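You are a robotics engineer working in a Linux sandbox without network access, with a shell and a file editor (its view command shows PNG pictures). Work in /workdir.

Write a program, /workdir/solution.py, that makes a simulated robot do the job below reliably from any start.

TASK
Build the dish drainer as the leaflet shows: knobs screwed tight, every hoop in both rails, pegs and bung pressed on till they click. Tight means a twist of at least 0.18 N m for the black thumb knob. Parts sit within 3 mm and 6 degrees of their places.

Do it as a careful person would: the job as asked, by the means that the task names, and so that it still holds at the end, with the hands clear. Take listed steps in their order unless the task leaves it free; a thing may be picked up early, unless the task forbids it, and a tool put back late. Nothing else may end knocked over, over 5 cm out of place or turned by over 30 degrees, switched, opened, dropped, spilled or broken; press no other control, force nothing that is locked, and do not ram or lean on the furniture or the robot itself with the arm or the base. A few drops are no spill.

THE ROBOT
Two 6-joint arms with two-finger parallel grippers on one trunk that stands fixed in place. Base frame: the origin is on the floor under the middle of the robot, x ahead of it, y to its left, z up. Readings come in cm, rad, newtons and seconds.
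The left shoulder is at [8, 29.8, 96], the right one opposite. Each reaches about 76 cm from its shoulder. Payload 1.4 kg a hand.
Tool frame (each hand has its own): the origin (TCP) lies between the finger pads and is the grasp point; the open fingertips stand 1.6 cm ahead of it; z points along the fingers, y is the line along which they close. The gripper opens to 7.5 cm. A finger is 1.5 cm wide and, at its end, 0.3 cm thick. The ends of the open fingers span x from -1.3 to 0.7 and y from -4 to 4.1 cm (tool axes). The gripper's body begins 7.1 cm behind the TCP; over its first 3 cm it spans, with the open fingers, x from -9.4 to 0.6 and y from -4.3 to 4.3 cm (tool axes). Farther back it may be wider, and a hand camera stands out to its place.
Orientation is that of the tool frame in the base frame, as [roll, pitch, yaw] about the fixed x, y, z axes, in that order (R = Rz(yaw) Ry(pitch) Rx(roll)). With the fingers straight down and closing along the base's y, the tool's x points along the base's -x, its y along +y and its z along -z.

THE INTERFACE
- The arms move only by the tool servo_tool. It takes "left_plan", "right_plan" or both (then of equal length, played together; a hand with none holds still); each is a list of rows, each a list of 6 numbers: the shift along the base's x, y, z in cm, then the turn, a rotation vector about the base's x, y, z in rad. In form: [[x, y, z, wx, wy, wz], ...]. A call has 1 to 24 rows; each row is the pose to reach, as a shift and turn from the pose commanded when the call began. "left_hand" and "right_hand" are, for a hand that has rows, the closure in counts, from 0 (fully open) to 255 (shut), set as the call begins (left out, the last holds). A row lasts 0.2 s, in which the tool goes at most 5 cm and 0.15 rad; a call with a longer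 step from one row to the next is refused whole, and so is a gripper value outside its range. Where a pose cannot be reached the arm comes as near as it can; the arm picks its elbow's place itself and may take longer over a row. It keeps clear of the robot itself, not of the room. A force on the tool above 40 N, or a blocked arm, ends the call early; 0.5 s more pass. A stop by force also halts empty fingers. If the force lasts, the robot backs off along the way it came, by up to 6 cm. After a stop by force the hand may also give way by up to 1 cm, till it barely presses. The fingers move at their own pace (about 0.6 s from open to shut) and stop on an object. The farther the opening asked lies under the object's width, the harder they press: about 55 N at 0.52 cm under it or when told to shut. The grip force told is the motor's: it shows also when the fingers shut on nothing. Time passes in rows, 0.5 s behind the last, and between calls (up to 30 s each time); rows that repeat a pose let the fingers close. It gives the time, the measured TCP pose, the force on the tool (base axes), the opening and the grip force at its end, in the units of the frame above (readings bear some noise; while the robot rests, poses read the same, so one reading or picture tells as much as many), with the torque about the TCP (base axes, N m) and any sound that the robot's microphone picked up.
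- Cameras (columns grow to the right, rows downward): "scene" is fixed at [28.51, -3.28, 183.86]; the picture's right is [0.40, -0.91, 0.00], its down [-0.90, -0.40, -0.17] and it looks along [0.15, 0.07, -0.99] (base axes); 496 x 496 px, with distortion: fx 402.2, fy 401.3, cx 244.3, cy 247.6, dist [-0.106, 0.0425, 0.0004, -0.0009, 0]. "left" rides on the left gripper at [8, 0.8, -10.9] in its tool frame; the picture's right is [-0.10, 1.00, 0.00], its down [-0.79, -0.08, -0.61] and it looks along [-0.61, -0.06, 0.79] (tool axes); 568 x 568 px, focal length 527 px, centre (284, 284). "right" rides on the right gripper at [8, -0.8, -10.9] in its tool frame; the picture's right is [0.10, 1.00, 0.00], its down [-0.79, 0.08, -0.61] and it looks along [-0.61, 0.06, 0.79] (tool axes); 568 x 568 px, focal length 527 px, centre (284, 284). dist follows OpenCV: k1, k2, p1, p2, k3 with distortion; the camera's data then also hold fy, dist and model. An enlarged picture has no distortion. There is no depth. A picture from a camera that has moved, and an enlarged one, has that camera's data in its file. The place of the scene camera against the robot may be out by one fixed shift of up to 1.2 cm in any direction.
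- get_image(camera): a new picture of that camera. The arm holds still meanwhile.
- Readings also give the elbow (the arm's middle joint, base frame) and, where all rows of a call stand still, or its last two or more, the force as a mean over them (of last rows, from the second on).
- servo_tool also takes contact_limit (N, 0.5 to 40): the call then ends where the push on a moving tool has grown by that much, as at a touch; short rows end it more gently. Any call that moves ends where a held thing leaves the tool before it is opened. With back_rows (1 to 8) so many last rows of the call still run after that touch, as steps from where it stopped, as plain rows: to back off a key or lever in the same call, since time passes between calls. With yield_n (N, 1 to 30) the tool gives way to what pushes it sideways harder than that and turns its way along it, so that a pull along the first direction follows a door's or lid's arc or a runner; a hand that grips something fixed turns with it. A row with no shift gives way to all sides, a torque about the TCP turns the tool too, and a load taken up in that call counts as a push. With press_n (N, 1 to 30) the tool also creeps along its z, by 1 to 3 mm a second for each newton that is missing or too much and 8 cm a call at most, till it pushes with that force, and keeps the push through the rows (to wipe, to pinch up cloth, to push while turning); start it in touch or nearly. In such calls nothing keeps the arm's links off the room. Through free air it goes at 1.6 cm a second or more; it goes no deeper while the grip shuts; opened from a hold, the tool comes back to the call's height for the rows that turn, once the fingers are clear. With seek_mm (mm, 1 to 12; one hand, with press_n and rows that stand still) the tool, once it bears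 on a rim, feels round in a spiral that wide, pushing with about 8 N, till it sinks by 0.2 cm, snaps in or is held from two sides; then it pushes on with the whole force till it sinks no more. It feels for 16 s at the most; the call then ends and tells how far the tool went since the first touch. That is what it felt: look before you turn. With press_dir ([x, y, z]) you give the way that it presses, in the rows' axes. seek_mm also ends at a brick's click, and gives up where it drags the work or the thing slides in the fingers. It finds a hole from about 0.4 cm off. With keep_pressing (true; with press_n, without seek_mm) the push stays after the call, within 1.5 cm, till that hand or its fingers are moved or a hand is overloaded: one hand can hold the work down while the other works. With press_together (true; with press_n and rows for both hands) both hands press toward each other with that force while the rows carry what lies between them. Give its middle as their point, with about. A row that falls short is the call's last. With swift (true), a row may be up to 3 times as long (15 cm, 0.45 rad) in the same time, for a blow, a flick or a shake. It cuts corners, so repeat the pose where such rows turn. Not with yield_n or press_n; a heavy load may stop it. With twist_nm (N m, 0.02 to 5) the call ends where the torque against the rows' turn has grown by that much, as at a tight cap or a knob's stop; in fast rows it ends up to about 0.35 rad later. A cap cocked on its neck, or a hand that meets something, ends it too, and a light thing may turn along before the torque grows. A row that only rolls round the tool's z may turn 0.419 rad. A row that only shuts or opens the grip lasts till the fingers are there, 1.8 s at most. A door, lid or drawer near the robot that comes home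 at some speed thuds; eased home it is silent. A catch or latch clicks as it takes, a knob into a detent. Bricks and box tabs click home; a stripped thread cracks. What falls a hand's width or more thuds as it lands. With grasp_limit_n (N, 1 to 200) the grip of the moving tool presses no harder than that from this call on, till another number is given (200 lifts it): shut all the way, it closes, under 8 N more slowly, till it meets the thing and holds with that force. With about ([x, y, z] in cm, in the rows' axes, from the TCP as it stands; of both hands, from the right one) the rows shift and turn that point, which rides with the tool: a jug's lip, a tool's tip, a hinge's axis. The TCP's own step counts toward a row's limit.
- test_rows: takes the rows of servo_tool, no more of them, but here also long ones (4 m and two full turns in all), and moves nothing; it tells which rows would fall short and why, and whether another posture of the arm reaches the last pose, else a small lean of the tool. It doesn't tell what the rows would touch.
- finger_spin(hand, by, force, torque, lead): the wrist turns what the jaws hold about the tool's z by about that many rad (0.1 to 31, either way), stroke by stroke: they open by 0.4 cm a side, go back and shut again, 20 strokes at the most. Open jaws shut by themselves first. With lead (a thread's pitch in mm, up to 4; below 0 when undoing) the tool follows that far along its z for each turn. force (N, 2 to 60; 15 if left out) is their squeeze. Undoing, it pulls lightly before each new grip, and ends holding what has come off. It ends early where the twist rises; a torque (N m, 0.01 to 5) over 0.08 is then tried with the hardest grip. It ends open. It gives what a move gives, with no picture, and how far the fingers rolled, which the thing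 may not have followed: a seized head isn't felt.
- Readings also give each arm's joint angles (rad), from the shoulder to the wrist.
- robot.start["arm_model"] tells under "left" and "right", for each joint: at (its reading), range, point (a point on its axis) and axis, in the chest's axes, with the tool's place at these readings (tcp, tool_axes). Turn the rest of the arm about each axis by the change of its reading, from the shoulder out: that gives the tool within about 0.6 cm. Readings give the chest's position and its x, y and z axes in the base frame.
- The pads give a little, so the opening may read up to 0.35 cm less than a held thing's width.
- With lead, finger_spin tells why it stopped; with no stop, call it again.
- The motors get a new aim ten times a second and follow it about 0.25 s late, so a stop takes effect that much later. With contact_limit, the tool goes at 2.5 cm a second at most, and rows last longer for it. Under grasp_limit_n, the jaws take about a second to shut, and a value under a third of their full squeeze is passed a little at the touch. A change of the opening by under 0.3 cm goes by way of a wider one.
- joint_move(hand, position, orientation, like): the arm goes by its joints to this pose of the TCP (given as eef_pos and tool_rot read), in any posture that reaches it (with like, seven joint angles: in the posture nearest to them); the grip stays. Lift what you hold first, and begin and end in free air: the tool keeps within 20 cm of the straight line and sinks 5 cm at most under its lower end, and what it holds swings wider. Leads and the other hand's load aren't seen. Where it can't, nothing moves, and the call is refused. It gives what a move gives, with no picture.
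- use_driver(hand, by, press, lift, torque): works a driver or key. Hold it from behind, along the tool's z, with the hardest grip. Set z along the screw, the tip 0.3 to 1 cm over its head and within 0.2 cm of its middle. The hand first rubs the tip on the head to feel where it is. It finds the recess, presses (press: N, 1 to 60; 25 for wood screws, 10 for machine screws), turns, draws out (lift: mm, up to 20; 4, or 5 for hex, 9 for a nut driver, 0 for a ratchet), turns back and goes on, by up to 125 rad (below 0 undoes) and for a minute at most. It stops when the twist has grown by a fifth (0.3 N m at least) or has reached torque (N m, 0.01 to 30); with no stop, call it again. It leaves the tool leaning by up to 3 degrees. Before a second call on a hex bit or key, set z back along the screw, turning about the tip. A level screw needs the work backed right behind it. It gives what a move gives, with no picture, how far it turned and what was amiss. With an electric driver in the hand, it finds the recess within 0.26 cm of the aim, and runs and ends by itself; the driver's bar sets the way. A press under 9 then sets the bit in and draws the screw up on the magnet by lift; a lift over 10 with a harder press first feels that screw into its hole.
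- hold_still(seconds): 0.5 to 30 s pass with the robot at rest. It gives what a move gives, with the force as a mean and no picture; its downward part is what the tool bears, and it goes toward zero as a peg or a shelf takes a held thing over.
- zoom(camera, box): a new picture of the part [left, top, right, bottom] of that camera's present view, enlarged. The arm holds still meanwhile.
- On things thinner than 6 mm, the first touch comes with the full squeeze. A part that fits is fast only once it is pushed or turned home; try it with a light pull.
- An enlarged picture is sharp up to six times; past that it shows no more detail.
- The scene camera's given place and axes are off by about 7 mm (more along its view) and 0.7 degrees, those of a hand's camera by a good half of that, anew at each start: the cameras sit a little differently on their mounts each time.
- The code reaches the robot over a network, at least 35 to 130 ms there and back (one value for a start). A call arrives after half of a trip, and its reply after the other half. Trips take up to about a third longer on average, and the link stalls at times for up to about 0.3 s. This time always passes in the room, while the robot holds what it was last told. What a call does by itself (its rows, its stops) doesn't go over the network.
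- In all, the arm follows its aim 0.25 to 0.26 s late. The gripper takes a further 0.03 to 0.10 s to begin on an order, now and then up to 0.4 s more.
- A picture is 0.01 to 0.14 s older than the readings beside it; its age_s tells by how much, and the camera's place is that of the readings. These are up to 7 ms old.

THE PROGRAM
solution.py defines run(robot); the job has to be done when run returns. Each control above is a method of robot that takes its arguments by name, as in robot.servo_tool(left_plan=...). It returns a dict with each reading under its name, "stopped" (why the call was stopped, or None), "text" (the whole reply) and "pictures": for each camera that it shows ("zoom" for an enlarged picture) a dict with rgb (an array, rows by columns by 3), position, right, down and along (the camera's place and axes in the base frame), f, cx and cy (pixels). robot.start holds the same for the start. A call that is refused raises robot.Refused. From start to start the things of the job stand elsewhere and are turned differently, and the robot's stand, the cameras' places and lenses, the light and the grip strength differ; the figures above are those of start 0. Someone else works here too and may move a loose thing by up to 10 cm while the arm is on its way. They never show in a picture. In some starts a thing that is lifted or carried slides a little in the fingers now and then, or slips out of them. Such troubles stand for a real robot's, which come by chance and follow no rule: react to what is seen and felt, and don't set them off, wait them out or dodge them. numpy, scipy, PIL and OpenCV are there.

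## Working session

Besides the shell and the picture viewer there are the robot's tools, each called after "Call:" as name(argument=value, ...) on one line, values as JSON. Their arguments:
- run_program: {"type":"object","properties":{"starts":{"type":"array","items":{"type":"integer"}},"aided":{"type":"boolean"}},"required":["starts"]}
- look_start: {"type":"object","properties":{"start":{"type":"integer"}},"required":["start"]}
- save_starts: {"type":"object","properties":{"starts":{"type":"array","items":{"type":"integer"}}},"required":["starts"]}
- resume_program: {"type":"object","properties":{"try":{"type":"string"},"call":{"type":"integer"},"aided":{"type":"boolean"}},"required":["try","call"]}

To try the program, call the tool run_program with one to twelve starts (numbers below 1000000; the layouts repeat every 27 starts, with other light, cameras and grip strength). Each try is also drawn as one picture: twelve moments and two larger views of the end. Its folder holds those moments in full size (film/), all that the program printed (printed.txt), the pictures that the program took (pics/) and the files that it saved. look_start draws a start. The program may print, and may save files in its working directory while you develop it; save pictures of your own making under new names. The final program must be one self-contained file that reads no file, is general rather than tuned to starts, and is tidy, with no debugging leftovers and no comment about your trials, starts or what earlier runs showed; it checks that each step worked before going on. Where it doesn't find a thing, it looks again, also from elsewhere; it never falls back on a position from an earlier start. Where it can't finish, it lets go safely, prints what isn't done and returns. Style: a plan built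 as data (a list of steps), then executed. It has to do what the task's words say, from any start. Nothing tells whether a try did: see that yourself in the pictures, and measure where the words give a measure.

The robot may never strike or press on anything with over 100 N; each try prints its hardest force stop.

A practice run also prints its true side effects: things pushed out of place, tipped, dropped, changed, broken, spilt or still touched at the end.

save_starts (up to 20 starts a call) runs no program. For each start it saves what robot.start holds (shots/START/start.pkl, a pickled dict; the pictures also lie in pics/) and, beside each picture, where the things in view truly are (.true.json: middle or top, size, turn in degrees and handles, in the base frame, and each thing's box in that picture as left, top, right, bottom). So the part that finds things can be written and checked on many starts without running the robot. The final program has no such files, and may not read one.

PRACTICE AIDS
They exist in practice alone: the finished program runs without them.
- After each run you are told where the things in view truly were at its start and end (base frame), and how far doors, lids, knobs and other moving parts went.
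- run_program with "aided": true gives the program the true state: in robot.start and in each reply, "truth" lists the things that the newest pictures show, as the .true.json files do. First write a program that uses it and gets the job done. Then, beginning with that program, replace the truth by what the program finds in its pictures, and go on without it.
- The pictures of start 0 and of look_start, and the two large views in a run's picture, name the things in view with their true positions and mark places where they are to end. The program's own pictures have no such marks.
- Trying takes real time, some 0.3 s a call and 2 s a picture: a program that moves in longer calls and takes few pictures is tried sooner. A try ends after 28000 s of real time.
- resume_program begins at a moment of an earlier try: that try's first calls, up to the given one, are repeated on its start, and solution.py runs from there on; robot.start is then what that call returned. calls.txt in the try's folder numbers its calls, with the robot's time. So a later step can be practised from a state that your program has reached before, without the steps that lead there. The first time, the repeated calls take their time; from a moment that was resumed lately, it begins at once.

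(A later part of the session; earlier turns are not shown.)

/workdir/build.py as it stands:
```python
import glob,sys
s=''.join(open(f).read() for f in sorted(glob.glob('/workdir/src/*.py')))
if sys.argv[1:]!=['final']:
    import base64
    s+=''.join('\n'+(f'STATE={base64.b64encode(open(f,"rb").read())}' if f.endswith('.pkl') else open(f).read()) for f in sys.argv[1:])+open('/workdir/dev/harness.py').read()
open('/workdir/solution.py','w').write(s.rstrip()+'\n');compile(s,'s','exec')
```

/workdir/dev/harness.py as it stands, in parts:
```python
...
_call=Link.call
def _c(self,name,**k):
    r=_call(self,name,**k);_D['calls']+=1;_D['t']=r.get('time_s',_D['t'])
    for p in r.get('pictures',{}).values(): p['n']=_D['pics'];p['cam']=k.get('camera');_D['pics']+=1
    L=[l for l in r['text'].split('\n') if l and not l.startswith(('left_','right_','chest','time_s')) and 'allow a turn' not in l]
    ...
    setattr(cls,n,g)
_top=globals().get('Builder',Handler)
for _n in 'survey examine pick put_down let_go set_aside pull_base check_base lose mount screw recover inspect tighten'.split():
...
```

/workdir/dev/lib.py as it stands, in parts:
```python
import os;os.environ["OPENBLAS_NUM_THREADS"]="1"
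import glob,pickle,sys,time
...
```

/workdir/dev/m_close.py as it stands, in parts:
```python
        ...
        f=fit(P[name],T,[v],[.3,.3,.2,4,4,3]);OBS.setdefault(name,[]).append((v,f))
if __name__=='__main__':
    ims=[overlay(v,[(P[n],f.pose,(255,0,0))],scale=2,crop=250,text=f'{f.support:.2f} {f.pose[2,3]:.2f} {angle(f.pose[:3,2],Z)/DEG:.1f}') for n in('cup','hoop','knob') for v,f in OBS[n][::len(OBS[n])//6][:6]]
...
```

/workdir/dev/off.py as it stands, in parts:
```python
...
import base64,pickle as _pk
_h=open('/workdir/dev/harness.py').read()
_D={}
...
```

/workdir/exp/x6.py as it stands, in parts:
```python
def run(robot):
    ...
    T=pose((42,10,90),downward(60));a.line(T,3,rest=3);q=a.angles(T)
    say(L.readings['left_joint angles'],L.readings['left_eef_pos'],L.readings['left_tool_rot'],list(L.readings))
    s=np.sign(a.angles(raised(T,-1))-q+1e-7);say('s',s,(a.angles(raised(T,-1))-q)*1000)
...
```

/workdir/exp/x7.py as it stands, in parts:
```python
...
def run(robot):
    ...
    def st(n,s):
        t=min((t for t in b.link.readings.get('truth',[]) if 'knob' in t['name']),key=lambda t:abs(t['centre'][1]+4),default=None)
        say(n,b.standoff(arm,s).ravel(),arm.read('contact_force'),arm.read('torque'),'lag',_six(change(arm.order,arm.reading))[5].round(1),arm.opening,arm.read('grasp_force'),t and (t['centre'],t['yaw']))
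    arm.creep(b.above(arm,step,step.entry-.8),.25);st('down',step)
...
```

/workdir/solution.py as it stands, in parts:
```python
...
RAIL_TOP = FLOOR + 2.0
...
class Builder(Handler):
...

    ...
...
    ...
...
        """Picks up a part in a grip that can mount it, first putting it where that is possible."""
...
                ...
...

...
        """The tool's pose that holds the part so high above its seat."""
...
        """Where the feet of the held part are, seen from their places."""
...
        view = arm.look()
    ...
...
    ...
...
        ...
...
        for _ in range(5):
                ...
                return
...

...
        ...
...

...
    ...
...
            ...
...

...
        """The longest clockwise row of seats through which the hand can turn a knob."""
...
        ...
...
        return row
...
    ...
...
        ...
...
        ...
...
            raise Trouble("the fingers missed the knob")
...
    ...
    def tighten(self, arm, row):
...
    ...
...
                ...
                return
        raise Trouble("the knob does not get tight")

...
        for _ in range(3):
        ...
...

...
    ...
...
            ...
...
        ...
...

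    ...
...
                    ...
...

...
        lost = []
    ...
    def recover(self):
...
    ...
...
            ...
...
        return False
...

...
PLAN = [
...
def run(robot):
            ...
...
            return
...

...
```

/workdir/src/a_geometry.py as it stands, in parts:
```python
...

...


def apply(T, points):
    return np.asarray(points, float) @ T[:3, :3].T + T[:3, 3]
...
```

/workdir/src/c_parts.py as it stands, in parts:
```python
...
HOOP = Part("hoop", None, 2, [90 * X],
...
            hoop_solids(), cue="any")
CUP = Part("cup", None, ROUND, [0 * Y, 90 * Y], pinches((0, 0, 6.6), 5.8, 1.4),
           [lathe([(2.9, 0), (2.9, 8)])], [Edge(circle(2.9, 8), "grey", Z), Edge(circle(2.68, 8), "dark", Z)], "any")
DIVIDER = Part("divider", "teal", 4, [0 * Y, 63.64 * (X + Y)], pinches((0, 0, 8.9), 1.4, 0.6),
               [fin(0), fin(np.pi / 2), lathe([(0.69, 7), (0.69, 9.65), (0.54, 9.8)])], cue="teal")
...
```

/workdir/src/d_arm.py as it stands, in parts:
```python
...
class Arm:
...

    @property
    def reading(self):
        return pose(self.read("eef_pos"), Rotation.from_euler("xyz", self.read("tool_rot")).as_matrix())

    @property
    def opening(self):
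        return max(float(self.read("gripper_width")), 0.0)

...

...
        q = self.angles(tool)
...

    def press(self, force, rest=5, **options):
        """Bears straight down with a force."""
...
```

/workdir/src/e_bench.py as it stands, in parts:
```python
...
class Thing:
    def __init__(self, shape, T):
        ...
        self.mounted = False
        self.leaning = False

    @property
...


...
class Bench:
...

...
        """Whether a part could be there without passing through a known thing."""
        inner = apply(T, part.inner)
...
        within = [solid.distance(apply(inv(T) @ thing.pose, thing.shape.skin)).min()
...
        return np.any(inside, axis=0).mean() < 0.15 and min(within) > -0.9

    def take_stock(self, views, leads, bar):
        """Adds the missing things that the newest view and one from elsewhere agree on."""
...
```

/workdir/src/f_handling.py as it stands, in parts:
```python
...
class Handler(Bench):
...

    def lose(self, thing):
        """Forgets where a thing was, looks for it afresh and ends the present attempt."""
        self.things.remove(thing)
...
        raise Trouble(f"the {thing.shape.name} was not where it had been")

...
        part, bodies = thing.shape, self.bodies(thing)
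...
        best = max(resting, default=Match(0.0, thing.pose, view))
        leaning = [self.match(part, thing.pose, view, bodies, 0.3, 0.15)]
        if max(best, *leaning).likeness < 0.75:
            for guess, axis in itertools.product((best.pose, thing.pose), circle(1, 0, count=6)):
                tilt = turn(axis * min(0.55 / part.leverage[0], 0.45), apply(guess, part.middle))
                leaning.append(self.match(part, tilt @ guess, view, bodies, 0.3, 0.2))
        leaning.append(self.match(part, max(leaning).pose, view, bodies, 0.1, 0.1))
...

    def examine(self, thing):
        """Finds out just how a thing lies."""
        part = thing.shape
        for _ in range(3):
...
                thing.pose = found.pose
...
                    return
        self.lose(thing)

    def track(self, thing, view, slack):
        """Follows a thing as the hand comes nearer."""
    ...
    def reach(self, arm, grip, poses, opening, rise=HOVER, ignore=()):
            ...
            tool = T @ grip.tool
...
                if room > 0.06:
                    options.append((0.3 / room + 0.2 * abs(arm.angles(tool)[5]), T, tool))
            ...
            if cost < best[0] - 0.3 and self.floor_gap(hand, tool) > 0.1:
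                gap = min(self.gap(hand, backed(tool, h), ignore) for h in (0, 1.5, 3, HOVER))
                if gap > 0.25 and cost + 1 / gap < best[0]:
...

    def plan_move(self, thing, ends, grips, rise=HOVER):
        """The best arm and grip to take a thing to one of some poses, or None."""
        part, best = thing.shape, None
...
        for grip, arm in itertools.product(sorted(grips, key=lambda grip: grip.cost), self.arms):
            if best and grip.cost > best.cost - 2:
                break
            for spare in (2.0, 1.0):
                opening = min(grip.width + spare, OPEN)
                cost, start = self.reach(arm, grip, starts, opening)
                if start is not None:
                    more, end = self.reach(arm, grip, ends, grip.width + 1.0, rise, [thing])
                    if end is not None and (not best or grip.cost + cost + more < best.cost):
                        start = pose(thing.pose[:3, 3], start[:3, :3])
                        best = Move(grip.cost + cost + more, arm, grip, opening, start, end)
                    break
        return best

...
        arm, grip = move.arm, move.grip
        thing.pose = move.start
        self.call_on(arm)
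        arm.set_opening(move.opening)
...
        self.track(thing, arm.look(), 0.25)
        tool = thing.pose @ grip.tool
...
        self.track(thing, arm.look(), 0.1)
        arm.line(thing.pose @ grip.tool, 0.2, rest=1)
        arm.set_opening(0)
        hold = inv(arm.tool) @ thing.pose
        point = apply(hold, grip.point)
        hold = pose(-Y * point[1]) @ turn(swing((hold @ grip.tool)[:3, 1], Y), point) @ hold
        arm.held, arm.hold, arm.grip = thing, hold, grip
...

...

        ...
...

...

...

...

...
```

```bash
cd /workdir && cat > tmp/e.py <<'E'
import sys;sys.path.insert(0,'/workdir/dev')
from ed import ed
ed('a','''def apply(T, points):''','''def backed(tool, distance):
    """The tool moved as straight up as it can go without moving along the closing line."""
    return pose(distance * unit(Z - tool[2, 1] * tool[:3, 1])) @ tool


def apply(T, points):''')
ed('c','''            pinches((0, 0, 10), 0.5, 1.0, roll=22) + pinches((0, 0, 10), 0.5, 1.0, roll=-22),
''','''            [grip for roll in (22, -22, 34, -34, 46, -46)
             for grip in pinches((0, 0, 10), 0.5, 1.0, (abs(roll) - 22) / 12, roll=roll)],
''','pinches((0, 0, 8.7), 1.4, 0.9)','pinches((0, 0, 8.9), 1.4, 0.6)')
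ed('d','FRICTION = np.array([2, 6, -6, 10, 5, 10]) / 1000  # rad by which each joint trails its order\n','',
('    def bent(self','    def press('),'''    def pushing(self, tool, force):
        """The order under which the soft arm, held at a pose, pushes with a force."""
        q = self.angles(tool)
        return self.placed(q + self.chain.torques(q, (0, 0, 0), force) / STIFFNESS)

''','''    @property
    def tool(self):
        return self.corrected(self.reading''','''    @property
    def gripping(self):
        return self.held is not None and abs(self.opening - self.grip.width + 0.1) < 0.3

    @property
    def tool(self):
        return self.corrected(self.reading''')
ed('e','''        self.leaning = False
''','''        self.leaning = False

    @property
    def middle(self):
        return apply(self.pose, self.shape.middle)
''',('    def vacant(','    def take_stock'),'''    def vacant(self, part, T, but=None):
        """Whether a part could be there without passing through a known thing."""
        inner = apply(T, part.inner)
        inside = [solid.distance(apply(inv(at), inner)) < 0 for solid, at, _ in self.bodies(but)]
        within = [solid.distance(apply(inv(T) @ thing.pose, thing.shape.skin)).min()
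                  for thing in self.things if thing is not but for solid in part.solids]
        return np.any(inside, axis=0).mean() < 0.15 and min(within) > -0.9

''')
ed('f',('    def lose(','    def track('),'''    def lose(self, thing):
        """Forgets where a thing was, looks for it afresh and ends the present attempt."""
        self.things.remove(thing)
        self.survey(thing.middle)
        raise Trouble(f"the {thing.shape.name} was not where it had been")

    def recognise(self, thing, view):
        """The best match for a thing round its last place, and whether it leans."""
        part, bodies = thing.shape, self.bodies(thing)
        resting = self.spot(part, view, grid(thing.middle, 2.4, 2.4, 0.3), bodies)
        best = max(resting, default=Match(0.0, thing.pose, view))
        leaning = [self.match(part, thing.pose, view, bodies, 0.3, 0.15)]
        if max(best, *leaning).likeness < 0.75:
            for guess, axis in itertools.product((best.pose, thing.pose), circle(1, 0, count=6)):
                tilt = turn(axis * min(0.55 / part.leverage[0], 0.45), apply(guess, part.middle))
                leaning.append(self.match(part, tilt @ guess, view, bodies, 0.3, 0.2))
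        leaning.append(self.match(part, max(leaning).pose, view, bodies, 0.1, 0.1))
        leans = max(leaning).evidence > best.evidence + 0.06 * best.count
        best = max(leaning) if leans else best
        if best.likeness < (0.8 if part.colour else 0.5):
            elsewhere = [found for found in self.spot(part, view, grid(thing.middle, 12, 12, 0.5), bodies, 6, 0.1)
                         if found.likeness > best.likeness + 0.05 and found.evidence > 0.7 * best.evidence
                         and self.vacant(part, found.pose, thing)]
            best = max(elsewhere, default=best)
        return best, leans

    def examine(self, thing):
        """Finds out just how a thing lies."""
        part = thing.shape
        for _ in range(3):
            before = thing.middle
            view = self.close_view(apply(thing.pose, part.inner), 20 + 1.2 * part.radius, self.bodies(thing))
            found, thing.leaning = self.recognise(thing, view)
            if found.likeness > 0.4:
                thing.pose = found.pose
                if norm(thing.middle - before) < 2.4:
                    return
        self.lose(thing)

''','''            if tool[2, 2] < -0.25 and arm.room(tool) > 0.06:
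                room = min(arm.room(tool), arm.room(raised(tool, rise)))
''','''            if tool[2, 2] < -0.25 and (room := arm.room(tool)) > 0.06:
                room = min(room, arm.room(raised(tool, rise)))
''','self.gap(hand, raised(tool, h), ignore) for h in','self.gap(hand, backed(tool, h), ignore) for h in',
('    def plan_move(','    def check_hold('),'''    def plan_move(self, thing, ends, grips, rise=HOVER):
        """The best arm and grip to take a thing to one of some poses, or None."""
        part, best = thing.shape, None
        gap = self.floor_gap(part, thing.pose)
        starts = part.alike(raised(thing.pose, -max(gap, -0.4) if gap < 0.3 else 0))
        for grip, arm in itertools.product(sorted(grips, key=lambda grip: grip.cost), self.arms):
            if best and grip.cost > best.cost - 2:
                break
            for spare in (2.0, 1.0):
                opening = min(grip.width + spare, OPEN)
                cost, start = self.reach(arm, grip, starts, opening)
                if start is not None:
                    more, end = self.reach(arm, grip, ends, grip.width + 1.0, rise, [thing])
                    if end is not None and (not best or grip.cost + cost + more < best.cost):
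                        start = pose(thing.pose[:3, 3], start[:3, :3])
                        best = Move(grip.cost + cost + more, arm, grip, opening, start, end)
                    break
        return best

    def grasp(self, thing, move):
        arm, grip = move.arm, move.grip
        thing.pose = move.start
        self.call_on(arm)
        arm.set_opening(move.opening)
        self.travel(arm, backed(thing.pose @ grip.tool, HOVER))
        self.track(thing, arm.look(), 0.25)
        tool = thing.pose @ grip.tool
        arm.play([backed(tool, HOVER)] * 2 + between(backed(tool, HOVER), backed(tool, 0.3), 0.5), rest=3)
        self.track(thing, arm.look(), 0.1)
        arm.line(thing.pose @ grip.tool, 0.2, rest=1)
        arm.set_opening(0)
        hold = inv(arm.tool) @ thing.pose
        point = apply(hold, grip.point)
        hold = pose(-Y * point[1]) @ turn(swing((hold @ grip.tool)[:3, 1], Y), point) @ hold
        arm.held, arm.hold, arm.grip = thing, hold, grip
        if not arm.gripping:
            raise Trouble(f"the fingers missed the {thing.shape.name}")

    def pick(self, thing, move):
        self.grasp(thing, move)
        move.arm.line(raised(move.arm.tool, HOVER), 0.4 if thing.shape is HOOP else 0.8)

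''',('    def check_hold(','    def lane('),'''    def check_hold(self, arm, view):
        """Measures where the held thing is in the fingers."""
        thing, tool = arm.held, arm.tool
        if not arm.gripping:
            raise Trouble(f"the {thing.shape.name} has slipped out")
        frame = tool @ pose(apply(arm.hold, arm.grip.point))
        sway = 8 if thing.shape is HOOP else 1
        spread = np.array([0.04, 0.02, 0.04, 0.1 * sway, 0.4, 0.1])
        found = None
        for wide in (1, [8, 1, 8, 4, 12, 2], [20, 2, 20, 5, 30, 4]):
            other = fit(thing.shape, tool @ arm.hold, [view], spread * wide, self.bodies(thing), frame)
            if not found or other.support > found.support + 0.08:
                found = other
        if found.support < 0.25:
            raise Trouble(f"the {thing.shape.name} is not seen in the fingers")
        thing.pose, arm.hold = found.pose, inv(tool) @ found.pose

    def let_go(self, arm):
        thing, arm.held = arm.held, None
        if not thing.mounted:
            thing.pose = arm.tool @ arm.hold
        arm.set_opening(min(arm.grip.width + 1.0, OPEN))
        arm.line(backed(arm.aim, HOVER), 0.6, rest=2)

    def put_down(self, arm, end):
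        self.travel(arm, raised(end @ inv(arm.hold), 3.0))
        self.check_hold(arm, arm.look())
        tool = end @ inv(arm.hold)
        arm.play(between(arm.aim, raised(tool, 0.6), 0.6) + between(raised(tool, 0.6), raised(tool, -0.2), 0.2), rest=1)
        self.let_go(arm)

    def free_places(self, thing, rotation, near, within, lane=()):
        """Places with room round them, nearest first: for each, the poses that fit there."""
        part = thing.shape
        front, right = self.mat.points[:, :2].min(0) - [0, 15]
        back, left = self.mat.points[:, :2].max(0) + [0, 16]
        places = self.on_ground(grid(near, within, within, 1.5))
        standing = part.standing(rotation)
        footprint = apply(standing, part.inner[::len(part.inner) // 30 + 1] / 0.75 - part.middle / 3)
        footprint = (footprint[:, None] + circle(1.0, 0, count=4)).reshape(-1, 3)
        taken = []
        for place in places[np.argsort(norm(places[:, :2] - near[:2], axis=1))]:
            if any(norm(place - other) < 2.9 for other in taken):
                continue
            poses = []
            for yaw in range(0, 360, 15):
                spot = pose(place, rot(Z * yaw * DEG))
                under = self.on_ground(apply(spot, footprint))
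                if ((under[:, 2] == place[2]).all() and (under[:, :2] > (front, right)).all()
                        and (under[:, :2] < (back, left)).all()
                        and all(solid.distance(under).min() > 0 for solid in lane)
                        and self.gap(part, spot @ standing, [thing]) > 2.0):
                    poses.append(spot @ standing)
            if poses:
                taken.append(place)
                yield poses

    def carry(self, thing, places):
        """Takes a thing to the first of some places that it can be taken to; tells whether there was one."""
        for ends in itertools.islice(places, 12):
            if move := self.plan_move(thing, ends, thing.shape.grips):
                self.pick(thing, move)
                self.put_down(move.arm, move.end)
                return True
        return False

    def set_aside(self, thing, lane=()):
        """Moves a thing to a handy place, upright if that can be done, else a step toward it."""
        part = thing.shape
        tilt = angle(thing.pose[:3, 2], Z)
        rests = [rest[:3, :3] for rest in part.rests if angle(rest[:3, 2], Z) < tilt + 0.6]
        if tilt > 1 and part in (KNOB, BUNG):
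            rests[1:1] = [rot(Y * lean * DEG) for lean in (8, 16)]
        handy = self.nearest_arm(thing.middle).chain.foot + 34 * X
        for rotation in rests:
            places = self.free_places(thing, rotation, handy, 36, lane)
            if self.carry(thing, (ends for ends in places if norm(apply(ends[0], part.middle) - thing.middle) > 2)):
                return
        raise Trouble(f"the {part.name} cannot be gripped where it lies")

''','''        arm.line(raised(tool, 0.5), 0.7)
        arm.creep(tool, 0.25)
''','''        arm.line(raised(tool, 1.0), 0.7, rest=2)
        arm.line(tool, 0.3, rest=2)
''','''            middle = apply(thing.pose, thing.shape.middle)
            foot = self.nearest_arm(middle).chain.foot
            self.set_aside(thing, foot + 34 * X, [lane])
''','''            if self.in_lane(lane, [thing]):
                self.set_aside(thing, [lane])
''')
E
python tmp/e.py && cat > src/g_building.py <<'E'
# ---------------------------------------------------------------- building

# A seat is a part's place on the base. At entry above it the part meets its guides with
# its feet (points of the part); it is then laid down, screwed or clicked on.
Seat = namedtuple("Seat", "part pose entry fasten feet", defaults=([(0, 0, 0)],))
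RAIL_TOP = FLOOR + 2.0
SEATS = (
    [Seat(RAIL, pose((x, 5.5, FLOOR), rot(Z * 90 * DEG)), STUD_TOP - FLOOR, "lay", [11.5 * X, -11.5 * X])
     for x in (5, -5)]
    + [Seat(KNOB, pose((*stud, RAIL_TOP)), STUD_TOP - RAIL_TOP, "screw") for stud in STUDS]
    + [Seat(BUNG, pose((*DRAIN, DRAIN_TOP - 0.86)), 0.86, "click")]
    + [Seat(HOOP, pose((0, 5.5 + y, FLOOR)), 2.0, "lay", [5 * X, -5 * X]) for y in HOOP_HOLES]
    + [Seat(CUP, pose((*RING, FLOOR)), RING_TOP - FLOOR, "lay")]
    + [Seat(DIVIDER, pose((*RING, FLOOR + 0.2)), 7.8, "lay")]
    + [Seat(PEG, pose((*pin, FLOOR)), PIN_TOP - FLOOR, "click") for pin in PINS]
)
KNOB_CLEARANCE = 0.4  # the hand turns a knob as if it stood this much higher, clear of the rail
TIGHT = 0.38  # N m as read, which includes the friction of the wrist
SEATED = {"lay": 0.4, "screw": 0.25, "click": 0.25}  # the most that a seated part may seem to stand proud


class Builder(Handler):
    """Puts the parts on the base."""

    def find_bench(self):
        self.furniture["unseen"] = block((18, 150), (-150, 150), (0, 88))
        self.call_on(None)
        self.find_base()
        self.find_mat()
        self.find_leaflet()

    def calibrate_arms(self):
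        for arm in self.arms:
            self.call_on(arm)
            self.calibrate(arm)

    def plan_mount(self, thing, seat):
        grips = [grip for grip in seat.part.grips if seat.fasten != "screw" or grip.cost == 0]
        return self.plan_move(thing, seat.part.alike(self.base.pose @ seat.pose), grips, seat.entry + 3)

    def relay_places(self, thing, seat):
        """Free places between the arms from which a thing could be mounted."""
        middle = min(apply(self.base.pose, np.outer(np.arange(-15, 16), Y)), key=lambda point: abs(point[1]))
        for ends in itertools.islice(self.free_places(thing, np.eye(3), middle, 18), 24):
            now, thing.pose = thing.pose, ends[0]
            move = self.plan_mount(thing, seat)
            thing.pose = now
            if move:
                yield ends

    def fetch(self, seat):
        """Picks up a part in a grip that can mount it, first putting it where that is possible."""
        arm = self.nearest_arm((self.base.pose @ seat.pose)[:3, 3])
        for _ in range(5):
            thing = min(self.loose(seat.part), key=lambda thing: norm((thing.middle - arm.chain.foot)[:2]))
            self.examine(thing)
            if move := self.plan_mount(thing, seat):
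                self.pick(thing, move)
                return move
            if self.nearest_arm(thing.middle) is arm or not self.carry(thing, self.relay_places(thing, seat)):
                self.set_aside(thing)
        raise Trouble(f"the {seat.part.name} cannot be gripped as it has to be")

    def above(self, arm, seat, height):
        """The tool's pose that holds the part so high above its seat."""
        return self.base.pose @ raised(seat.pose, height) @ inv(arm.hold)

    def standoff(self, arm, seat):
        """Where the feet of the held part are, seen from their places."""
        return apply(inv(self.base.pose @ seat.pose) @ arm.tool @ arm.hold, seat.feet) - seat.feet

    def sight(self, arm, seat, doubt=1.0):
        """Measures the held part and the base in one picture; returns the part's height."""
        view = arm.look()
        self.check_hold(arm, view)
        self.track_base(view, seat.pose[:3, 3], doubt)
        return self.standoff(arm, seat)[:, 2].max()

    def enter(self, arm, seat):
        """Tries to get the part onto its guides; tells whether it went."""
        if seat.fasten == "click":
            return self.snap(arm, 22, seek_mm=4) or self.sight(arm, seat) < seat.entry - 0.5
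        arm.line(self.above(arm, seat, seat.entry - 0.8), 0.3, rest=1)
        return self.standoff(arm, seat)[:, 2].max() < seat.entry - 0.35

    def insert(self, arm, seat):
        """Brings the held part over its seat and onto its guides."""
        if seat.fasten == "screw":
            seat = self.stroke(arm, seat)[0]
        self.travel(arm, self.above(arm, seat, seat.entry + 3))
        self.sight(arm, seat, 2.0)
        if norm(rotvec(arm.hold @ arm.grip.tool)) > 15 * DEG:
            raise Trouble(f"the {seat.part.name} has turned in the fingers")
        for _ in range(5):
            arm.line(self.above(arm, seat, seat.entry + 0.7), 0.5, rest=3)
            self.sight(arm, seat)
            arm.line(self.above(arm, seat, seat.entry + 0.3), 0.2, rest=3)
            if self.enter(arm, seat):
                arm.held.mounted = True
                return
        raise Trouble(f"the {seat.part.name} does not go in")

    def lay(self, arm, seat):
        arm.line(self.above(arm, seat, -0.1), 0.3)
        for force, options in ((3, {}), (8, {}), (10, {"seek_mm": 3})):
            arm.press(force, **options)
            if self.sight(arm, seat) < 0.2:
                return
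        arm.held.mounted = False
        raise Trouble(f"the {seat.part.name} does not go down")

    def snap(self, arm, force, **options):
        """Presses; tells whether a click was heard."""
        self.link.heard = ""
        arm.press(force, **options)
        return "snap" in self.link.heard or "click" in self.link.heard

    def click(self, arm, seat):
        if "snap" in self.link.heard or "click" in self.link.heard:
            return
        if not (self.snap(arm, 30, rest=15) or self.sight(arm, seat) < 0.15):
            arm.held.mounted = False
            raise Trouble(f"the {seat.part.name} does not click")

    def stroke(self, arm, seat):
        """The longest clockwise row of seats through which the hand can turn a knob."""
        rows, hand = [[]], whole_hand(4.6)
        for yaw in np.arange(0, 4 * np.pi, 0.14):
            turned = seat._replace(pose=seat.pose @ turn(-Z * yaw))
            tool = self.above(arm, turned, 0.2)
            if min(arm.room(tool), arm.room(raised(tool, 4))) > 0.05 and self.gap(hand, tool, [arm.held]) > 0.25:
                rows[-1].append(turned)
            else:
                rows.append([])
        row = max(rows, key=len)
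        if len(row) < 5:
            raise Trouble("there is no room to turn the knob")
        return row

    def height(self, thing, seat, view):
        """How far above its seat a part sits on its guides, or None if it is not seen there."""
        self.track_base(view, seat.pose[:3, 3])
        thing.pose = self.base.pose @ seat.pose
        fits = [fit(seat.part, raised(thing.pose, h), [view], (0.04, 0.04, 0.3, 0.7, 0.7, 0.5), self.bodies(thing))
                for h in (0, min(seat.entry, 1.2) / 2)]
        found = fits[int(fits[1].support > fits[0].support + 0.03)]
        return (inv(thing.pose) @ found.pose)[2, 3] if found.support > 0.35 else None

    def regrip(self, arm, row):
        """Turns the open hand back along a row and takes the knob again; returns the knob's height."""
        arm.set_opening(4.6)
        arm.hold = inv(arm.grip.tool)
        arm.play([self.above(arm, seat, KNOB_CLEARANCE) for seat in row[::2][::-1]], rest=3, swift=True)
        height = self.height(arm.held, row[0], arm.look())
        if height is None:
            raise Trouble("the knob is not on its stud")
        if norm(self.standoff(arm, row[0]) - Z * KNOB_CLEARANCE) > 0.25:
            arm.line(self.above(arm, row[0], KNOB_CLEARANCE), rest=2)
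        arm.set_opening(0)
        if not arm.gripping:
            raise Trouble("the fingers missed the knob")
        return height

    def ahead(self, arm, row, height):
        """The tool's poses along what is left of a row."""
        tools = [self.above(arm, seat, height) for seat in row]
        return tools[np.argmin([norm(change(arm.aim, tool)[3:]) for tool in tools]) + 1:]

    def tighten(self, arm, row):
        """Turns on by little until the knob is tight; tells whether the row sufficed."""
        for tool in self.ahead(arm, row, KNOB_CLEARANCE):
            arm.play([tool], rest=2)
            if arm.read("torque")[2] > TIGHT:
                return True
        return False

    def screw(self, arm, seat):
        row = self.stroke(arm, seat)
        arm.play(self.ahead(arm, row, 0.2)[:24], twist_nm=0.25)
        arm.hold = inv(arm.grip.tool)
        row = self.stroke(arm, seat)
        for _ in range(500 // len(row)):
            if self.regrip(arm, row) > 0.2:
                arm.play(self.ahead(arm, row, KNOB_CLEARANCE)[1::2], swift=True)
            elif arm.play(self.ahead(arm, row, KNOB_CLEARANCE)[:24], twist_nm=0.15) and self.tighten(arm, row):
                return
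        raise Trouble("the knob does not get tight")

    def inspect(self, thing, seat, view=None):
        """The height of a part that was left on its guides."""
        for _ in range(3):
            view = view or self.close_view(apply(thing.pose, seat.part.inner), 20 + seat.part.radius, self.bodies(thing))
            height, view = self.height(thing, seat, view), None
            self.level_base()
            if height is not None:
                return height
        thing.mounted = False
        raise Trouble(f"the {seat.part.name} is not in its place")

    def occupant(self, seat):
        """The part that an earlier attempt left on a seat, if any."""
        place = (self.base.pose @ seat.pose)[:3, 3]
        return next((thing for thing in self.all_of(seat.part)
                     if thing.mounted and norm((thing.pose[:3, 3] - place)[:2]) < 1.4), None)

    def mount(self, seat):
        if thing := self.occupant(seat):
            thing.pose = raised(self.base.pose @ seat.pose, self.inspect(thing, seat))
            move = self.plan_mount(thing, seat)
            if not move:
                raise Trouble(f"the {seat.part.name} cannot be gripped again")
            self.grasp(thing, move)
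        else:
            move = self.fetch(seat)
        arm, thing, seat = move.arm, move.arm.held, seat._replace(pose=inv(self.base.pose) @ move.end)
        self.link.heard = ""
        if not thing.mounted:
            self.insert(arm, seat)
        getattr(self, seat.fasten)(arm, seat)
        self.let_go(arm)
        if self.inspect(thing, seat, arm.look()) > SEATED[seat.fasten]:
            raise Trouble(f"the {seat.part.name} stands too high")

    def lift_clear(self, arm):
        for _ in range(5):
            higher = (raised if arm.held else backed)(arm.tool, 2.5)
            if self.arm_gap(arm, arm.tool) < 2.0 and arm.room(higher) > 0.02:
                arm.line(higher, 0.6)

    def stow(self, arm):
        """Puts what the hand holds on any free place."""
        thing, grip = arm.held, arm.grip._replace(tool=inv(arm.hold))
        for rest in thing.shape.rests:
            places = self.free_places(thing, rest[:3, :3], arm.chain.foot + 34 * X, 36)
            for ends in itertools.islice(places, 20):
                _, end = self.reach(arm, grip, [T for end in ends for T in thing.shape.alike(end)],
                                    grip.width + 1.0, ignore=[thing])
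                if end is not None:
                    return self.put_down(arm, end)
        raise Trouble(f"there is no place for the {thing.shape.name}")

    def free_hands(self):
        """Gets the hands empty and clear; returns the things that they have lost."""
        lost = []
        for arm in self.arms:
            if arm.held and (arm.held.mounted or not arm.gripping):
                if not arm.held.mounted:
                    lost.append(arm.held)
                    T = arm.tool @ arm.hold
                    arm.held.pose = raised(T, -self.floor_gap(arm.held.shape, T))
                arm.held = None
            if not arm.held and arm.read("grasp_force") > 3:
                arm.set_opening(min(arm.opening + 1.0, OPEN))
            self.lift_clear(arm)
            if arm.held:
                self.stow(arm)
        return lost

    def recover(self):
        """Finds out how things stand after a failed attempt."""
        lost = self.free_hands()
        if self.all_of(STAND):
            self.check_base()
            if self.missing():
                self.survey()
            for thing in lost:
                self.examine(thing)

    def withdraw(self):
        self.free_hands()
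        self.call_on(None)

    def attempt(self, step):
        """Carries out a step, trying again after a trouble; tells whether it is done."""
        for tries in range(5):
            try:
                if tries:
                    self.recover()
                step.action(self, *step.arguments)
                return True
            except Trouble as trouble:
                print(f"{step.name}: {trouble}")
        return False


# ---------------------------------------------------------------- the plan

Step = namedtuple("Step", "name action arguments", defaults=((),))
WITHDRAW = Step("take the hands away", Builder.withdraw)
PLAN = [
    Step("find the base and the table", Builder.find_bench),
    Step("calibrate the arms", Builder.calibrate_arms),
    Step("find the parts", Builder.survey),
    Step("bring the base within reach", Builder.bring_base_near),
    *(Step(f"mount {part.name} {number}", Builder.mount, (seat,))
      for part, seats in itertools.groupby(SEATS, key=lambda seat: seat.part)
      for number, seat in enumerate(seats, 1)),
    WITHDRAW,
]


def run(robot):
    builder = Builder(robot)
    for done, step in enumerate(PLAN):
        if not builder.attempt(step):
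            builder.attempt(WITHDRAW)
            print("Not done:", ", ".join(step.name for step in PLAN[done:-1] or [step]))
            return
    print("The dish drainer is built.")
E
python build.py && echo ok
```

```text
ok
```

```bash
cd /workdir && cat > tmp/e.py <<'E'
import sys;sys.path.insert(0,'/workdir/dev')
from ed import ed
ed('dev/harness.py','''def _c(self,name,**k):
''','''class _Over(Exception): pass
_T0=_time.time()
def _c(self,name,**k):
    if _time.time()-_T0>globals().get('LIMIT',3600): raise _Over()
''',("_top=globals()","_SH="),'''for _n in 'survey examine grasp put_down let_go set_aside pull_base check_base lose recover inspect tighten stow regrip snap'.split(): _wrap(Builder,_n)
def _around(n):
    f=getattr(Builder,n)
    def g(self,arm,seat,*a):
        if n=='enter': say('   ready',self.standoff(arm,seat).ravel())
        r=f(self,arm,seat,*a)
        say('  ',n,r if n=='enter' else '',self.standoff(arm,seat).ravel(),'hold',_six(change(inv(arm.grip.tool),arm.hold)),'F',arm.read('contact_force'),arm.read('torque')[2],self.link.heard);return r
    setattr(Builder,n,g)
for _n in('sight','enter'): _around(_n)
_att=Builder.attempt
def _a(self,step):
    say('=====',step.name);r=_att(self,step)
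    if self.all_of(STAND) and not globals().get('MOCK'): checkpoint(self,step.name);_dump()
    return r
Builder.attempt=_a
_play=Arm.play
def _p(self,*a,**k):
    r=_play(self,*a,**k)
    if _sys._getframe(1).f_code.co_name in('tighten','screw'): say('   turn',k,r,'M',self.read('torque'),'F',self.read('contact_force'),'lag',_six(change(self.order,self.reading))[5].round(1),'j6',self.read('joint angles')[6])
    return r
Arm.play=_p
''')
E
python tmp/e.py; cat > dev/mock.py <<'E'
# python dev/mock.py layout[:seed] ...   offline check of the planning logic with oracle vision
import os;os.environ["OPENBLAS_NUM_THREADS"]="1"
import sys,glob,pickle,json,time
MOCK=True
for f in sorted(glob.glob('/workdir/src/*.py')): exec(compile(open(f).read(),f,'exec'))
cv2.setNumThreads(1)
W=None
def fit(shape,guess,views,spread,bodies=(),frame=None):
    key=BASE if isinstance(shape,Assembly) else shape
    sp=np.array(spread,float);best=None
    for t in W.things+W.fixed:
        if t.shape is key:
            mid=getattr(key,'middle',np.zeros(3))
            if norm(apply(t.pose,mid)-apply(guess,mid))>3*sp[:3].max()+.25: continue
            if getattr(key,'turns',0)==ROUND: T=pose(t.pose[:3,3],rot(swing(guess[:3,2],t.pose[:3,2]))@guess[:3,:3])
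            else: T=min(key.alike(t.pose) if isinstance(key,Part) else [t.pose],key=lambda T:norm(change(T,guess)[3:]))
            if norm(change(T,guess)[3:])<(3*sp[3:].max()+2)*DEG and angle(T[:3,2],guess[:3,2])<(3*sp[3:5].max()+3+(0 if abs(T[2,2])>.9 else 3*sp[5]))*DEG: best=T
    if best is None: return Fit(guess,np.eye(6),.1,50)
    n=len(shape.visible_edges(best,views[0],bodies)[0])
    return Fit(best,np.eye(6),.85 if n>=12 else 0,n)
def search(shape,view,stances,places,slack,keep=4):
    key=BASE if isinstance(shape,Assembly) else shape
    return [t.pose for t in W.things+W.fixed if t.shape is key and norm((places-apply(t.pose,getattr(key,'middle',np.zeros(3))))[:,:2],axis=1).min()<1.5 and abs(angle(t.pose[:3,2],Z)-angle(stances[0][:3,2],Z))<.5][:keep]
View.has_colour=lambda s,n,p:s.shows(p,0)
View.whitening=lambda s,p:np.ones(3)
Bench.calibrate=lambda s,a:None
class World:
    class Refused(Exception): pass
    def __init__(s,layout,seed):
        rng=s.rng=np.random.default_rng(seed*100+layout)
        s.start=pickle.load(open(f'/workdir/shots/{layout}/start.pkl','rb'));s.t=0;s.hits={}
        T=json.load(open(f'/workdir/shots/{layout}/pics/000_scene.true.json'))['things']
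        b=s.b=Handler(s);c=T[0]['centre']
        b.base=Thing(BASE,pose((*c[:2],74.7),rot(Z*(T[0]['yaw']+90)*DEG)));b.things=s.things=[b.base];b.table=74.
        mat=pose((c[0]-6,c[1]+MATY,74.7));b.mat=Solid(apply(mat,MAT.solids[0].points))
        s.fixed=[Thing(MAT,mat),Thing(LEAFLET,pose((c[0]+LEAF[0],c[1]+LEAF[1],74)))]
        b.furniture['leaflet']=Solid(apply(s.fixed[1].pose,LEAFLET.solids[0].points))
        st=Thing(STAND,pose((c[0]-5.7,c[1]+31,74.7)));s.things+=[st]+[Thing(HOOP,st.pose@k) for k in STAND_SLOTS]
        N={'beech rail':RAIL,'cutlery cup':CUP,'cutlery divider':DIVIDER,'black thumb knob':KNOB,'glass peg':PEG}
        for t in T[1:]:
            p=N.get(t['name'])
            if not p: continue
            tilt=t['tilt'];yaw=t['yaw'] if p is RAIL else rng.uniform(0,360)
            R=rot(Z*yaw*DEG)@(p.rests[1][:3,:3] if p is DIVIDER and tilt>60 else rot((X if p is RAIL else Y)*tilt*DEG))
            P=pose((*t['centre'][:2],0))@p.standing(R);s.things.append(Thing(p,raised(P,-b.floor_gap(p,P))))
        for p in(PEG,PEG,BUNG):
            while 1:
                at=np.array([c[0]+rng.uniform(-26,13),c[1]+rng.uniform(-52,-15),0]);k=0 if rng.random()<.7 else rng.integers(1,len(p.rests))
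                P=pose(b.on_ground(at[None])[0],rot(Z*rng.uniform(0,7)))@p.rests[k]
                if b.gap(p,P)>2.2 and abs(b.floor_gap(p,P))<.01 and P[2,3]-p.rests[k][2,3]<75: s.things.append(Thing(p,P));break
        s.A={a.side:a for a in b.arms};s.open={k:7.5 for k in s.A};s.held={k:None for k in s.A}
    def pic(s,camera):
        p=dict(s.start['pictures'][camera])
        if camera!='scene':
            C=s.A[camera].order@s.A[camera].given_mount;p.update(position=C[:3,3],right=C[:3,0],down=C[:3,1],along=C[:3,2])
        return p
    def get_image(s,camera): s.t+=1;return dict(text='',stopped=None,pictures={camera:s.pic(camera)})
    def zoom(s,camera,box):
        p=s.pic(camera);k=len(p['rgb'])/(box[2]-box[0]);p.update(f=p['f']*k,cx=(p['cx']-box[0])*k,cy=(p['cy']-box[1])*k);s.t+=1
        return dict(text='',stopped=None,pictures={'zoom':p})
    def seat(s,t):
        for S in SEATS:
            if S.part is t.shape:
                r=inv(s.b.base.pose@S.pose)@t.pose
                if norm(r[:2,3])<.4 and r[2,3]<S.entry+.5: return S,r[2,3]
        return None,0
    def servo_tool(s,**k):
        r=dict(text='',stopped=None,heard='');tq=0
        for side,a in s.A.items():
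            rows=k.get(side+'_plan')
            if not rows: continue
            assert 1<=len(rows)<=24
            s.t+=.2*len(rows)+.7;h=k.get(side+'_hand')
            if h is not None:
                want=7.5*(1-h/255);H=s.held[side]
                if H and want>s.open[side]:
                    t=H[0];s.held[side]=None;S,z=s.seat(t)
                    if S:
                        t.mounted=True
                        if t.shape is KNOB: t.h=getattr(t,'h',.58)
                        t.pose=raised(t.pose,max(getattr(t,'h',0),0)-z)
                    elif t.shape is not BASE:
                        up=t.pose[2,:3];p=t.shape
                        best=min((A for rest in p.rests for A in p.alike(rest)),key=lambda A:angle(A[2,:3],up))
                        P=turn(swing(t.pose[:3,:3]@best[2,:3],Z),t.middle)@t.pose;g=s.b.floor_gap(p,P);t.pose=raised(P,-g)
                        if abs(g)>.7: say('MOCK drop',p.name,g)
                if not s.held[side]:
                    for t in s.things if want<s.open[side] else []:
                        if norm(t.pose[:3,3]-a.order[:3,3])>t.shape.radius+2: continue
                        L=np.array([(0,y,z) for y in np.arange(-s.open[side]/2,s.open[side]/2,.02) for z in np.arange(-.5,1.6,.1)]);Q=apply(inv(t.pose)@a.order,L)
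                        ins=np.min([q.distance(Q) for q in t.shape.solids],0)<0
                        if ins.any() and np.ptp(L[ins,1])>want: want=np.ptp(L[ins,1])-.03;s.held[side]=(t,inv(a.order)@t.pose)
                    s.open[side]=want
            o=a.order;prev=np.zeros(6);lim=3 if k.get('swift') else 1
            for row in rows:
                row=np.array(row);T=changed(o,row);d=change(a.order,T)
                assert norm(d[:3])<=5*lim and norm(d[3:])<=.15*lim+1e-6
                q=a.chain.angles(T)
                if norm(change(a.chain.tool(q),T))>.1 or a.chain.room(q)<0: r['text']='falls short';break
                a.order=T;H=s.held[side]
                if H:
                    t=H[0]
                    if t.shape is BASE: s.b.shift_base(T@H[1]);s.b.level_base()
                    elif t.mounted and t.shape is KNOB:
                        t.h+=d[5]/2/np.pi*.1;tq=.09+max(-t.h,0)*20*np.pi*.6
                        if tq>.09+k.get('twist_nm',9): r['stopped']='twist';break
                    else: t.pose=T@H[1]
                if norm(d)>1e-3:
                    hand=whole_hand(round(s.open[side],1));ig=[H[0]] if H else []
                    g=min(s.b.gap(hand,T,ig,.3),s.b.floor_gap(hand,T)+.25,s.b.gap(WRIST_MOTORS,a.chain.frames(q)[3],ig,.3))
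                    if g<0 and not(H and H[0].shape is BASE): say('MOCK HIT',side,round(g,2),T[:3,3]);s.hits[_D['calls']]=g
            if 'press_n' in k and s.held[side]:
                t=s.held[side][0];S,z=s.seat(t)
                if S:
                    a.order=raised(a.order,-z);t.pose=raised(t.pose,-z)
                    if S.fasten=='click': r['heard']='snap'
        for side,a in s.A.items():
            r.update({side+'_'+n:v for n,v in dict(eef_pos=a.order[:3,3],tool_rot=Rotation.from_matrix(a.order[:3,:3]).as_euler('xyz'),gripper_width=s.open[side],grasp_force=50*bool(s.held[side] or s.open[side]<.1),torque=[0,0,tq],contact_force=[0,0,0],**{'joint angles':[0]*7}).items()})
        return dict(r,time_s=s.t)
def _survey(b,near=None):
    b.furniture.pop('unseen',None);b.call_on(None)
    for t in W.things[1:]:
        if not any(u.shape is t.shape and norm(u.middle-t.middle)<1.5 for u in b.things[1:]): b.things.append(Thing(t.shape,t.pose))
MATY,LEAF=0,(21,0)
exec(open('/workdir/tmp/mockcfg.py').read())
if not os.environ.get('SURVEY'): Bench.survey=_survey;PLAN[2]=PLAN[2]._replace(action=_survey)
if not os.environ.get('SCREW'):
    def _screw(b,arm,seat):
        say('ROW',len(b.stroke(arm,seat)));W.rows.append(len(b.stroke(arm,seat)));W.held[arm.side][0].h=0
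    Builder.screw=_screw
def one(a):
    global W
    lay,seed=(list(map(int,a.split(':')))+[0])[:2]
    d=f'/workdir/tmp/mock/{lay}_{seed}';os.makedirs(d,exist_ok=True);os.chdir(d)
    exec(open('/workdir/dev/harness.py').read(),globals());W=World(lay,seed);W.rows=[];t=time.time()
    say('THINGS',*[_fmt(t) for t in W.things if t.shape in(PEG,BUNG)])
    import io,contextlib,traceback;o=io.StringIO()
    with contextlib.redirect_stdout(o):
        try: _run(W)
        except Exception: traceback.print_exc(file=o,limit=-3)
    log=open('log.txt').read();L=o.getvalue().strip().split('\n');L=[l[:110] for i,l in enumerate(L) if l not in L[:i]]
    print(a,f"sim {W.t:.0f} cpu {time.time()-t:.0f} puts {log.count('PUT_DOWN')} hits {list(W.hits)[:5]} base {W.b.base.pose[:2,3]} rows {W.rows}",' | '.join(L),flush=True)
if __name__=='__main__':
    from multiprocessing import Pool
    Pool(2,maxtasksperchild=1).map(one,sys.argv[1:],1)
E
touch tmp/mockcfg.py; cat > tmp/t2.py <<'E'
exec(open('/workdir/dev/off.py').read())
b,R=offline('012_start9',130)
print(b.mat.middle-b.base.pose[:3,3], b.furniture['leaflet'].points.min(0)-b.base.pose[:3,3], b.furniture['leaflet'].middle-b.base.pose[:3,3], b.all_of(STAND)[0].pose[:3,3]-b.base.pose[:3,3])
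for n in ('011_start2','011_start10','011_start16'):
    R=Run(n)
    g=lambda s:max((f for f in R.fits if f['shape']==s),key=lambda f:f['support'])['pose'][:3,3]
    print(n,[g(s)-g('BASE') for s in ('MAT','LEAFLET')])
E
python tmp/t2.py
```

```text
[ -6.14  -0.15 -20.  ] [ 14.75 -19.52  -0.7 ] [25.08  2.31 12.45] [-4.95 31.25  0.17]
011_start2 [array([-6.04,  0.  ,  0.14]), array([18.46,  0.35, -0.56])]
011_start10 [array([-6.02,  0.14,  0.07]), array([16.25, -5.6 , -0.63])]
011_start16 [array([-5.99, -0.12,  0.02]), array([ 15.74, -12.47,  -0.68])]
```

```bash
cd /workdir && echo "MATY,LEAF=0,(17,0)" > tmp/mockcfg.py && timeout 550 python dev/mock.py 9 0 2 3 5 13 2>&1 | cut -c1-600
```

```text
0 sim 66 cpu 20 puts 0 hits [] base [57. 11.] rows [] bring the base within reach: the hoop cannot be gripped where it lies | Not done: bring the base within reach, mount rail 1, mount rail 2, mount knob 1, mount knob 2, mount knob 3, m
9 sim 86 cpu 20 puts 0 hits [] base [51.9  4.3] rows [] bring the base within reach: the hoop cannot be gripped where it lies | Not done: bring the base within reach, mount rail 1, mount rail 2, mount knob 1, mount knob 2, mount knob 3, m
3 sim 66 cpu 20 puts 0 hits [] base [57. 11.] rows [] bring the base within reach: the hoop cannot be gripped where it lies | Not done: bring the base within reach, mount rail 1, mount rail 2, mount knob 1, mount knob 2, mount knob 3, m
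2 sim 94 cpu 20 puts 0 hits [] base [60.9  3.4] rows [] bring the base within reach: the hoop cannot be gripped where it lies | Not done: bring the base within reach, mount rail 1, mount rail 2, mount knob 1, mount knob 2, mount knob 3, m
13 sim 90 cpu 20 puts 0 hits [] base [56.1  5.2] rows [] bring the base within reach: the hoop cannot be gripped where it lies | Not done: bring the base within reach, mount rail 1, mount rail 2, mount knob 1, mount knob 2, mount knob 3, m
5 sim 87 cpu 20 puts 0 hits [] base [52.  1.] rows [] bring the base within reach: the hoop cannot be gripped where it lies | Not done: bring the base within reach, mount rail 1, mount rail 2, mount knob 1, mount knob 2, mount knob 3, m
```

```bash
cd /workdir && grep -v "fit#" tmp/mock/9_0/log.txt | head -20 | cut -c1-200; grep "fit#" tmp/mock/9_0/log.txt | head -5
```

```text
[0 p-1 0s] THINGS peg@[ 33.9 -11.   74.7] T0 peg@[ 61.71 -46.72  74.  ] T0 peg@[ 24.58 -50.14  75.53] T95 bung@[ 29.4  -34.01  74.7 ] T0
[0 p-1 0s] ===== find the base and the table
[5 p2 6s] ===== calibrate the arms
[5 p2 6s] ===== find the parts
[5 p2 6s] ===== bring the base within reach
[5 p2 6s] EXAMINE hoop@[46.2 23.8 75.1] T0
[7 p3 12s] SET_ASIDE hoop@[46.2 23.8 75.1] T0 
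[7 p3 12s] TROUBLE in set_aside the hoop cannot be gripped where it lies
[7 p3 12s] RECOVER
[8 p3 14s] CHECK_BASE
[11 p4 21s] EXAMINE hoop@[46.2 23.8 75.1] T0
[14 p5 28s] SET_ASIDE hoop@[46.2 23.8 75.1] T0 
[14 p5 28s] TROUBLE in set_aside the hoop cannot be gripped where it lies
[14 p5 28s] RECOVER
[15 p5 31s] CHECK_BASE
[18 p6 38s] EXAMINE hoop@[46.2 23.8 75.1] T0
[21 p7 46s] SET_ASIDE hoop@[46.2 23.8 75.1] T0 
[21 p7 46s] TROUBLE in set_aside the hoop cannot be gripped where it lies
[21 p7 46s] RECOVER
[22 p7 49s] CHECK_BASE
[3 p0 6s]   fit#0 find_base BASE s=0.85 n=195 at [51.9  4.3 74.7] d=[0. 0. 0. 0. 0. 0.]
[4 p1 6s]   fit#1 find_base BASE s=0.85 n=386 at [51.9  4.3 74.7] d=[0. 0. 0. 0. 0. 0.]
[4 p1 6s]   fit#2 find_base BASE s=0.10 n=50 at [51.9  4.3 74.7] d=[0. 0. 0. 0. 0. 0.]
[5 p2 6s]   fit#3 find_fixture MAT s=0.85 n=76 at [45.9  4.3 74.7] d=[0. 0. 0. 0. 0. 0.]
[5 p2 6s]   fit#4 find_fixture LEAFLET s=0.85 n=70 at [68.9  4.3 74. ] d=[0. 0. 0. 0. 0. 0.]
```

```bash
cd /workdir && sed -i 's/pose((c\[0\]-5.7,c\[1\]+31,74.7))/pose((c[0]-5.7,c[1]+31,74.7),rot(Z*90*DEG))/' dev/mock.py && timeout 570 python dev/mock.py 9 0 2 3 5 13 2>&1 | sed 's/Not done: \([^,]*\),.*/ND \1/' | cut -c1-600
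```

```text
0 sim 173 cpu 50 puts 3 hits [] base [57. 11.] rows [] bring the base within reach: the rail cannot be gripped where it lies | ND bring the base within reach
9 sim 680 cpu 75 puts 6 hits [] base [36.87 -4.5 ] rows [30, 7] mount knob 3: the knob has moved | ND mount knob 3
2 sim 665 cpu 74 puts 12 hits [] base [43.11 -5.02] rows [30] bring the base within reach: the right arm was stopped: out of reach | mount knob 2: there is no room to turn the knob | ND mount knob 2
3 sim 178 cpu 87 puts 3 hits [] base [57. 11.] rows [] bring the base within reach: the rail cannot be gripped where it lies | ND bring the base within reach
5 sim 1260 cpu 103 puts 9 hits [] base [35.14  0.74] rows [22, 22, 30, 30] mount divider 1: the divider is not seen in the fingers | ND mount divider 1
13 sim 708 cpu 135 puts 12 hits [] base [37.12 -2.85] rows [30] mount knob 2: there is no room to turn the knob | ND mount knob 2
```

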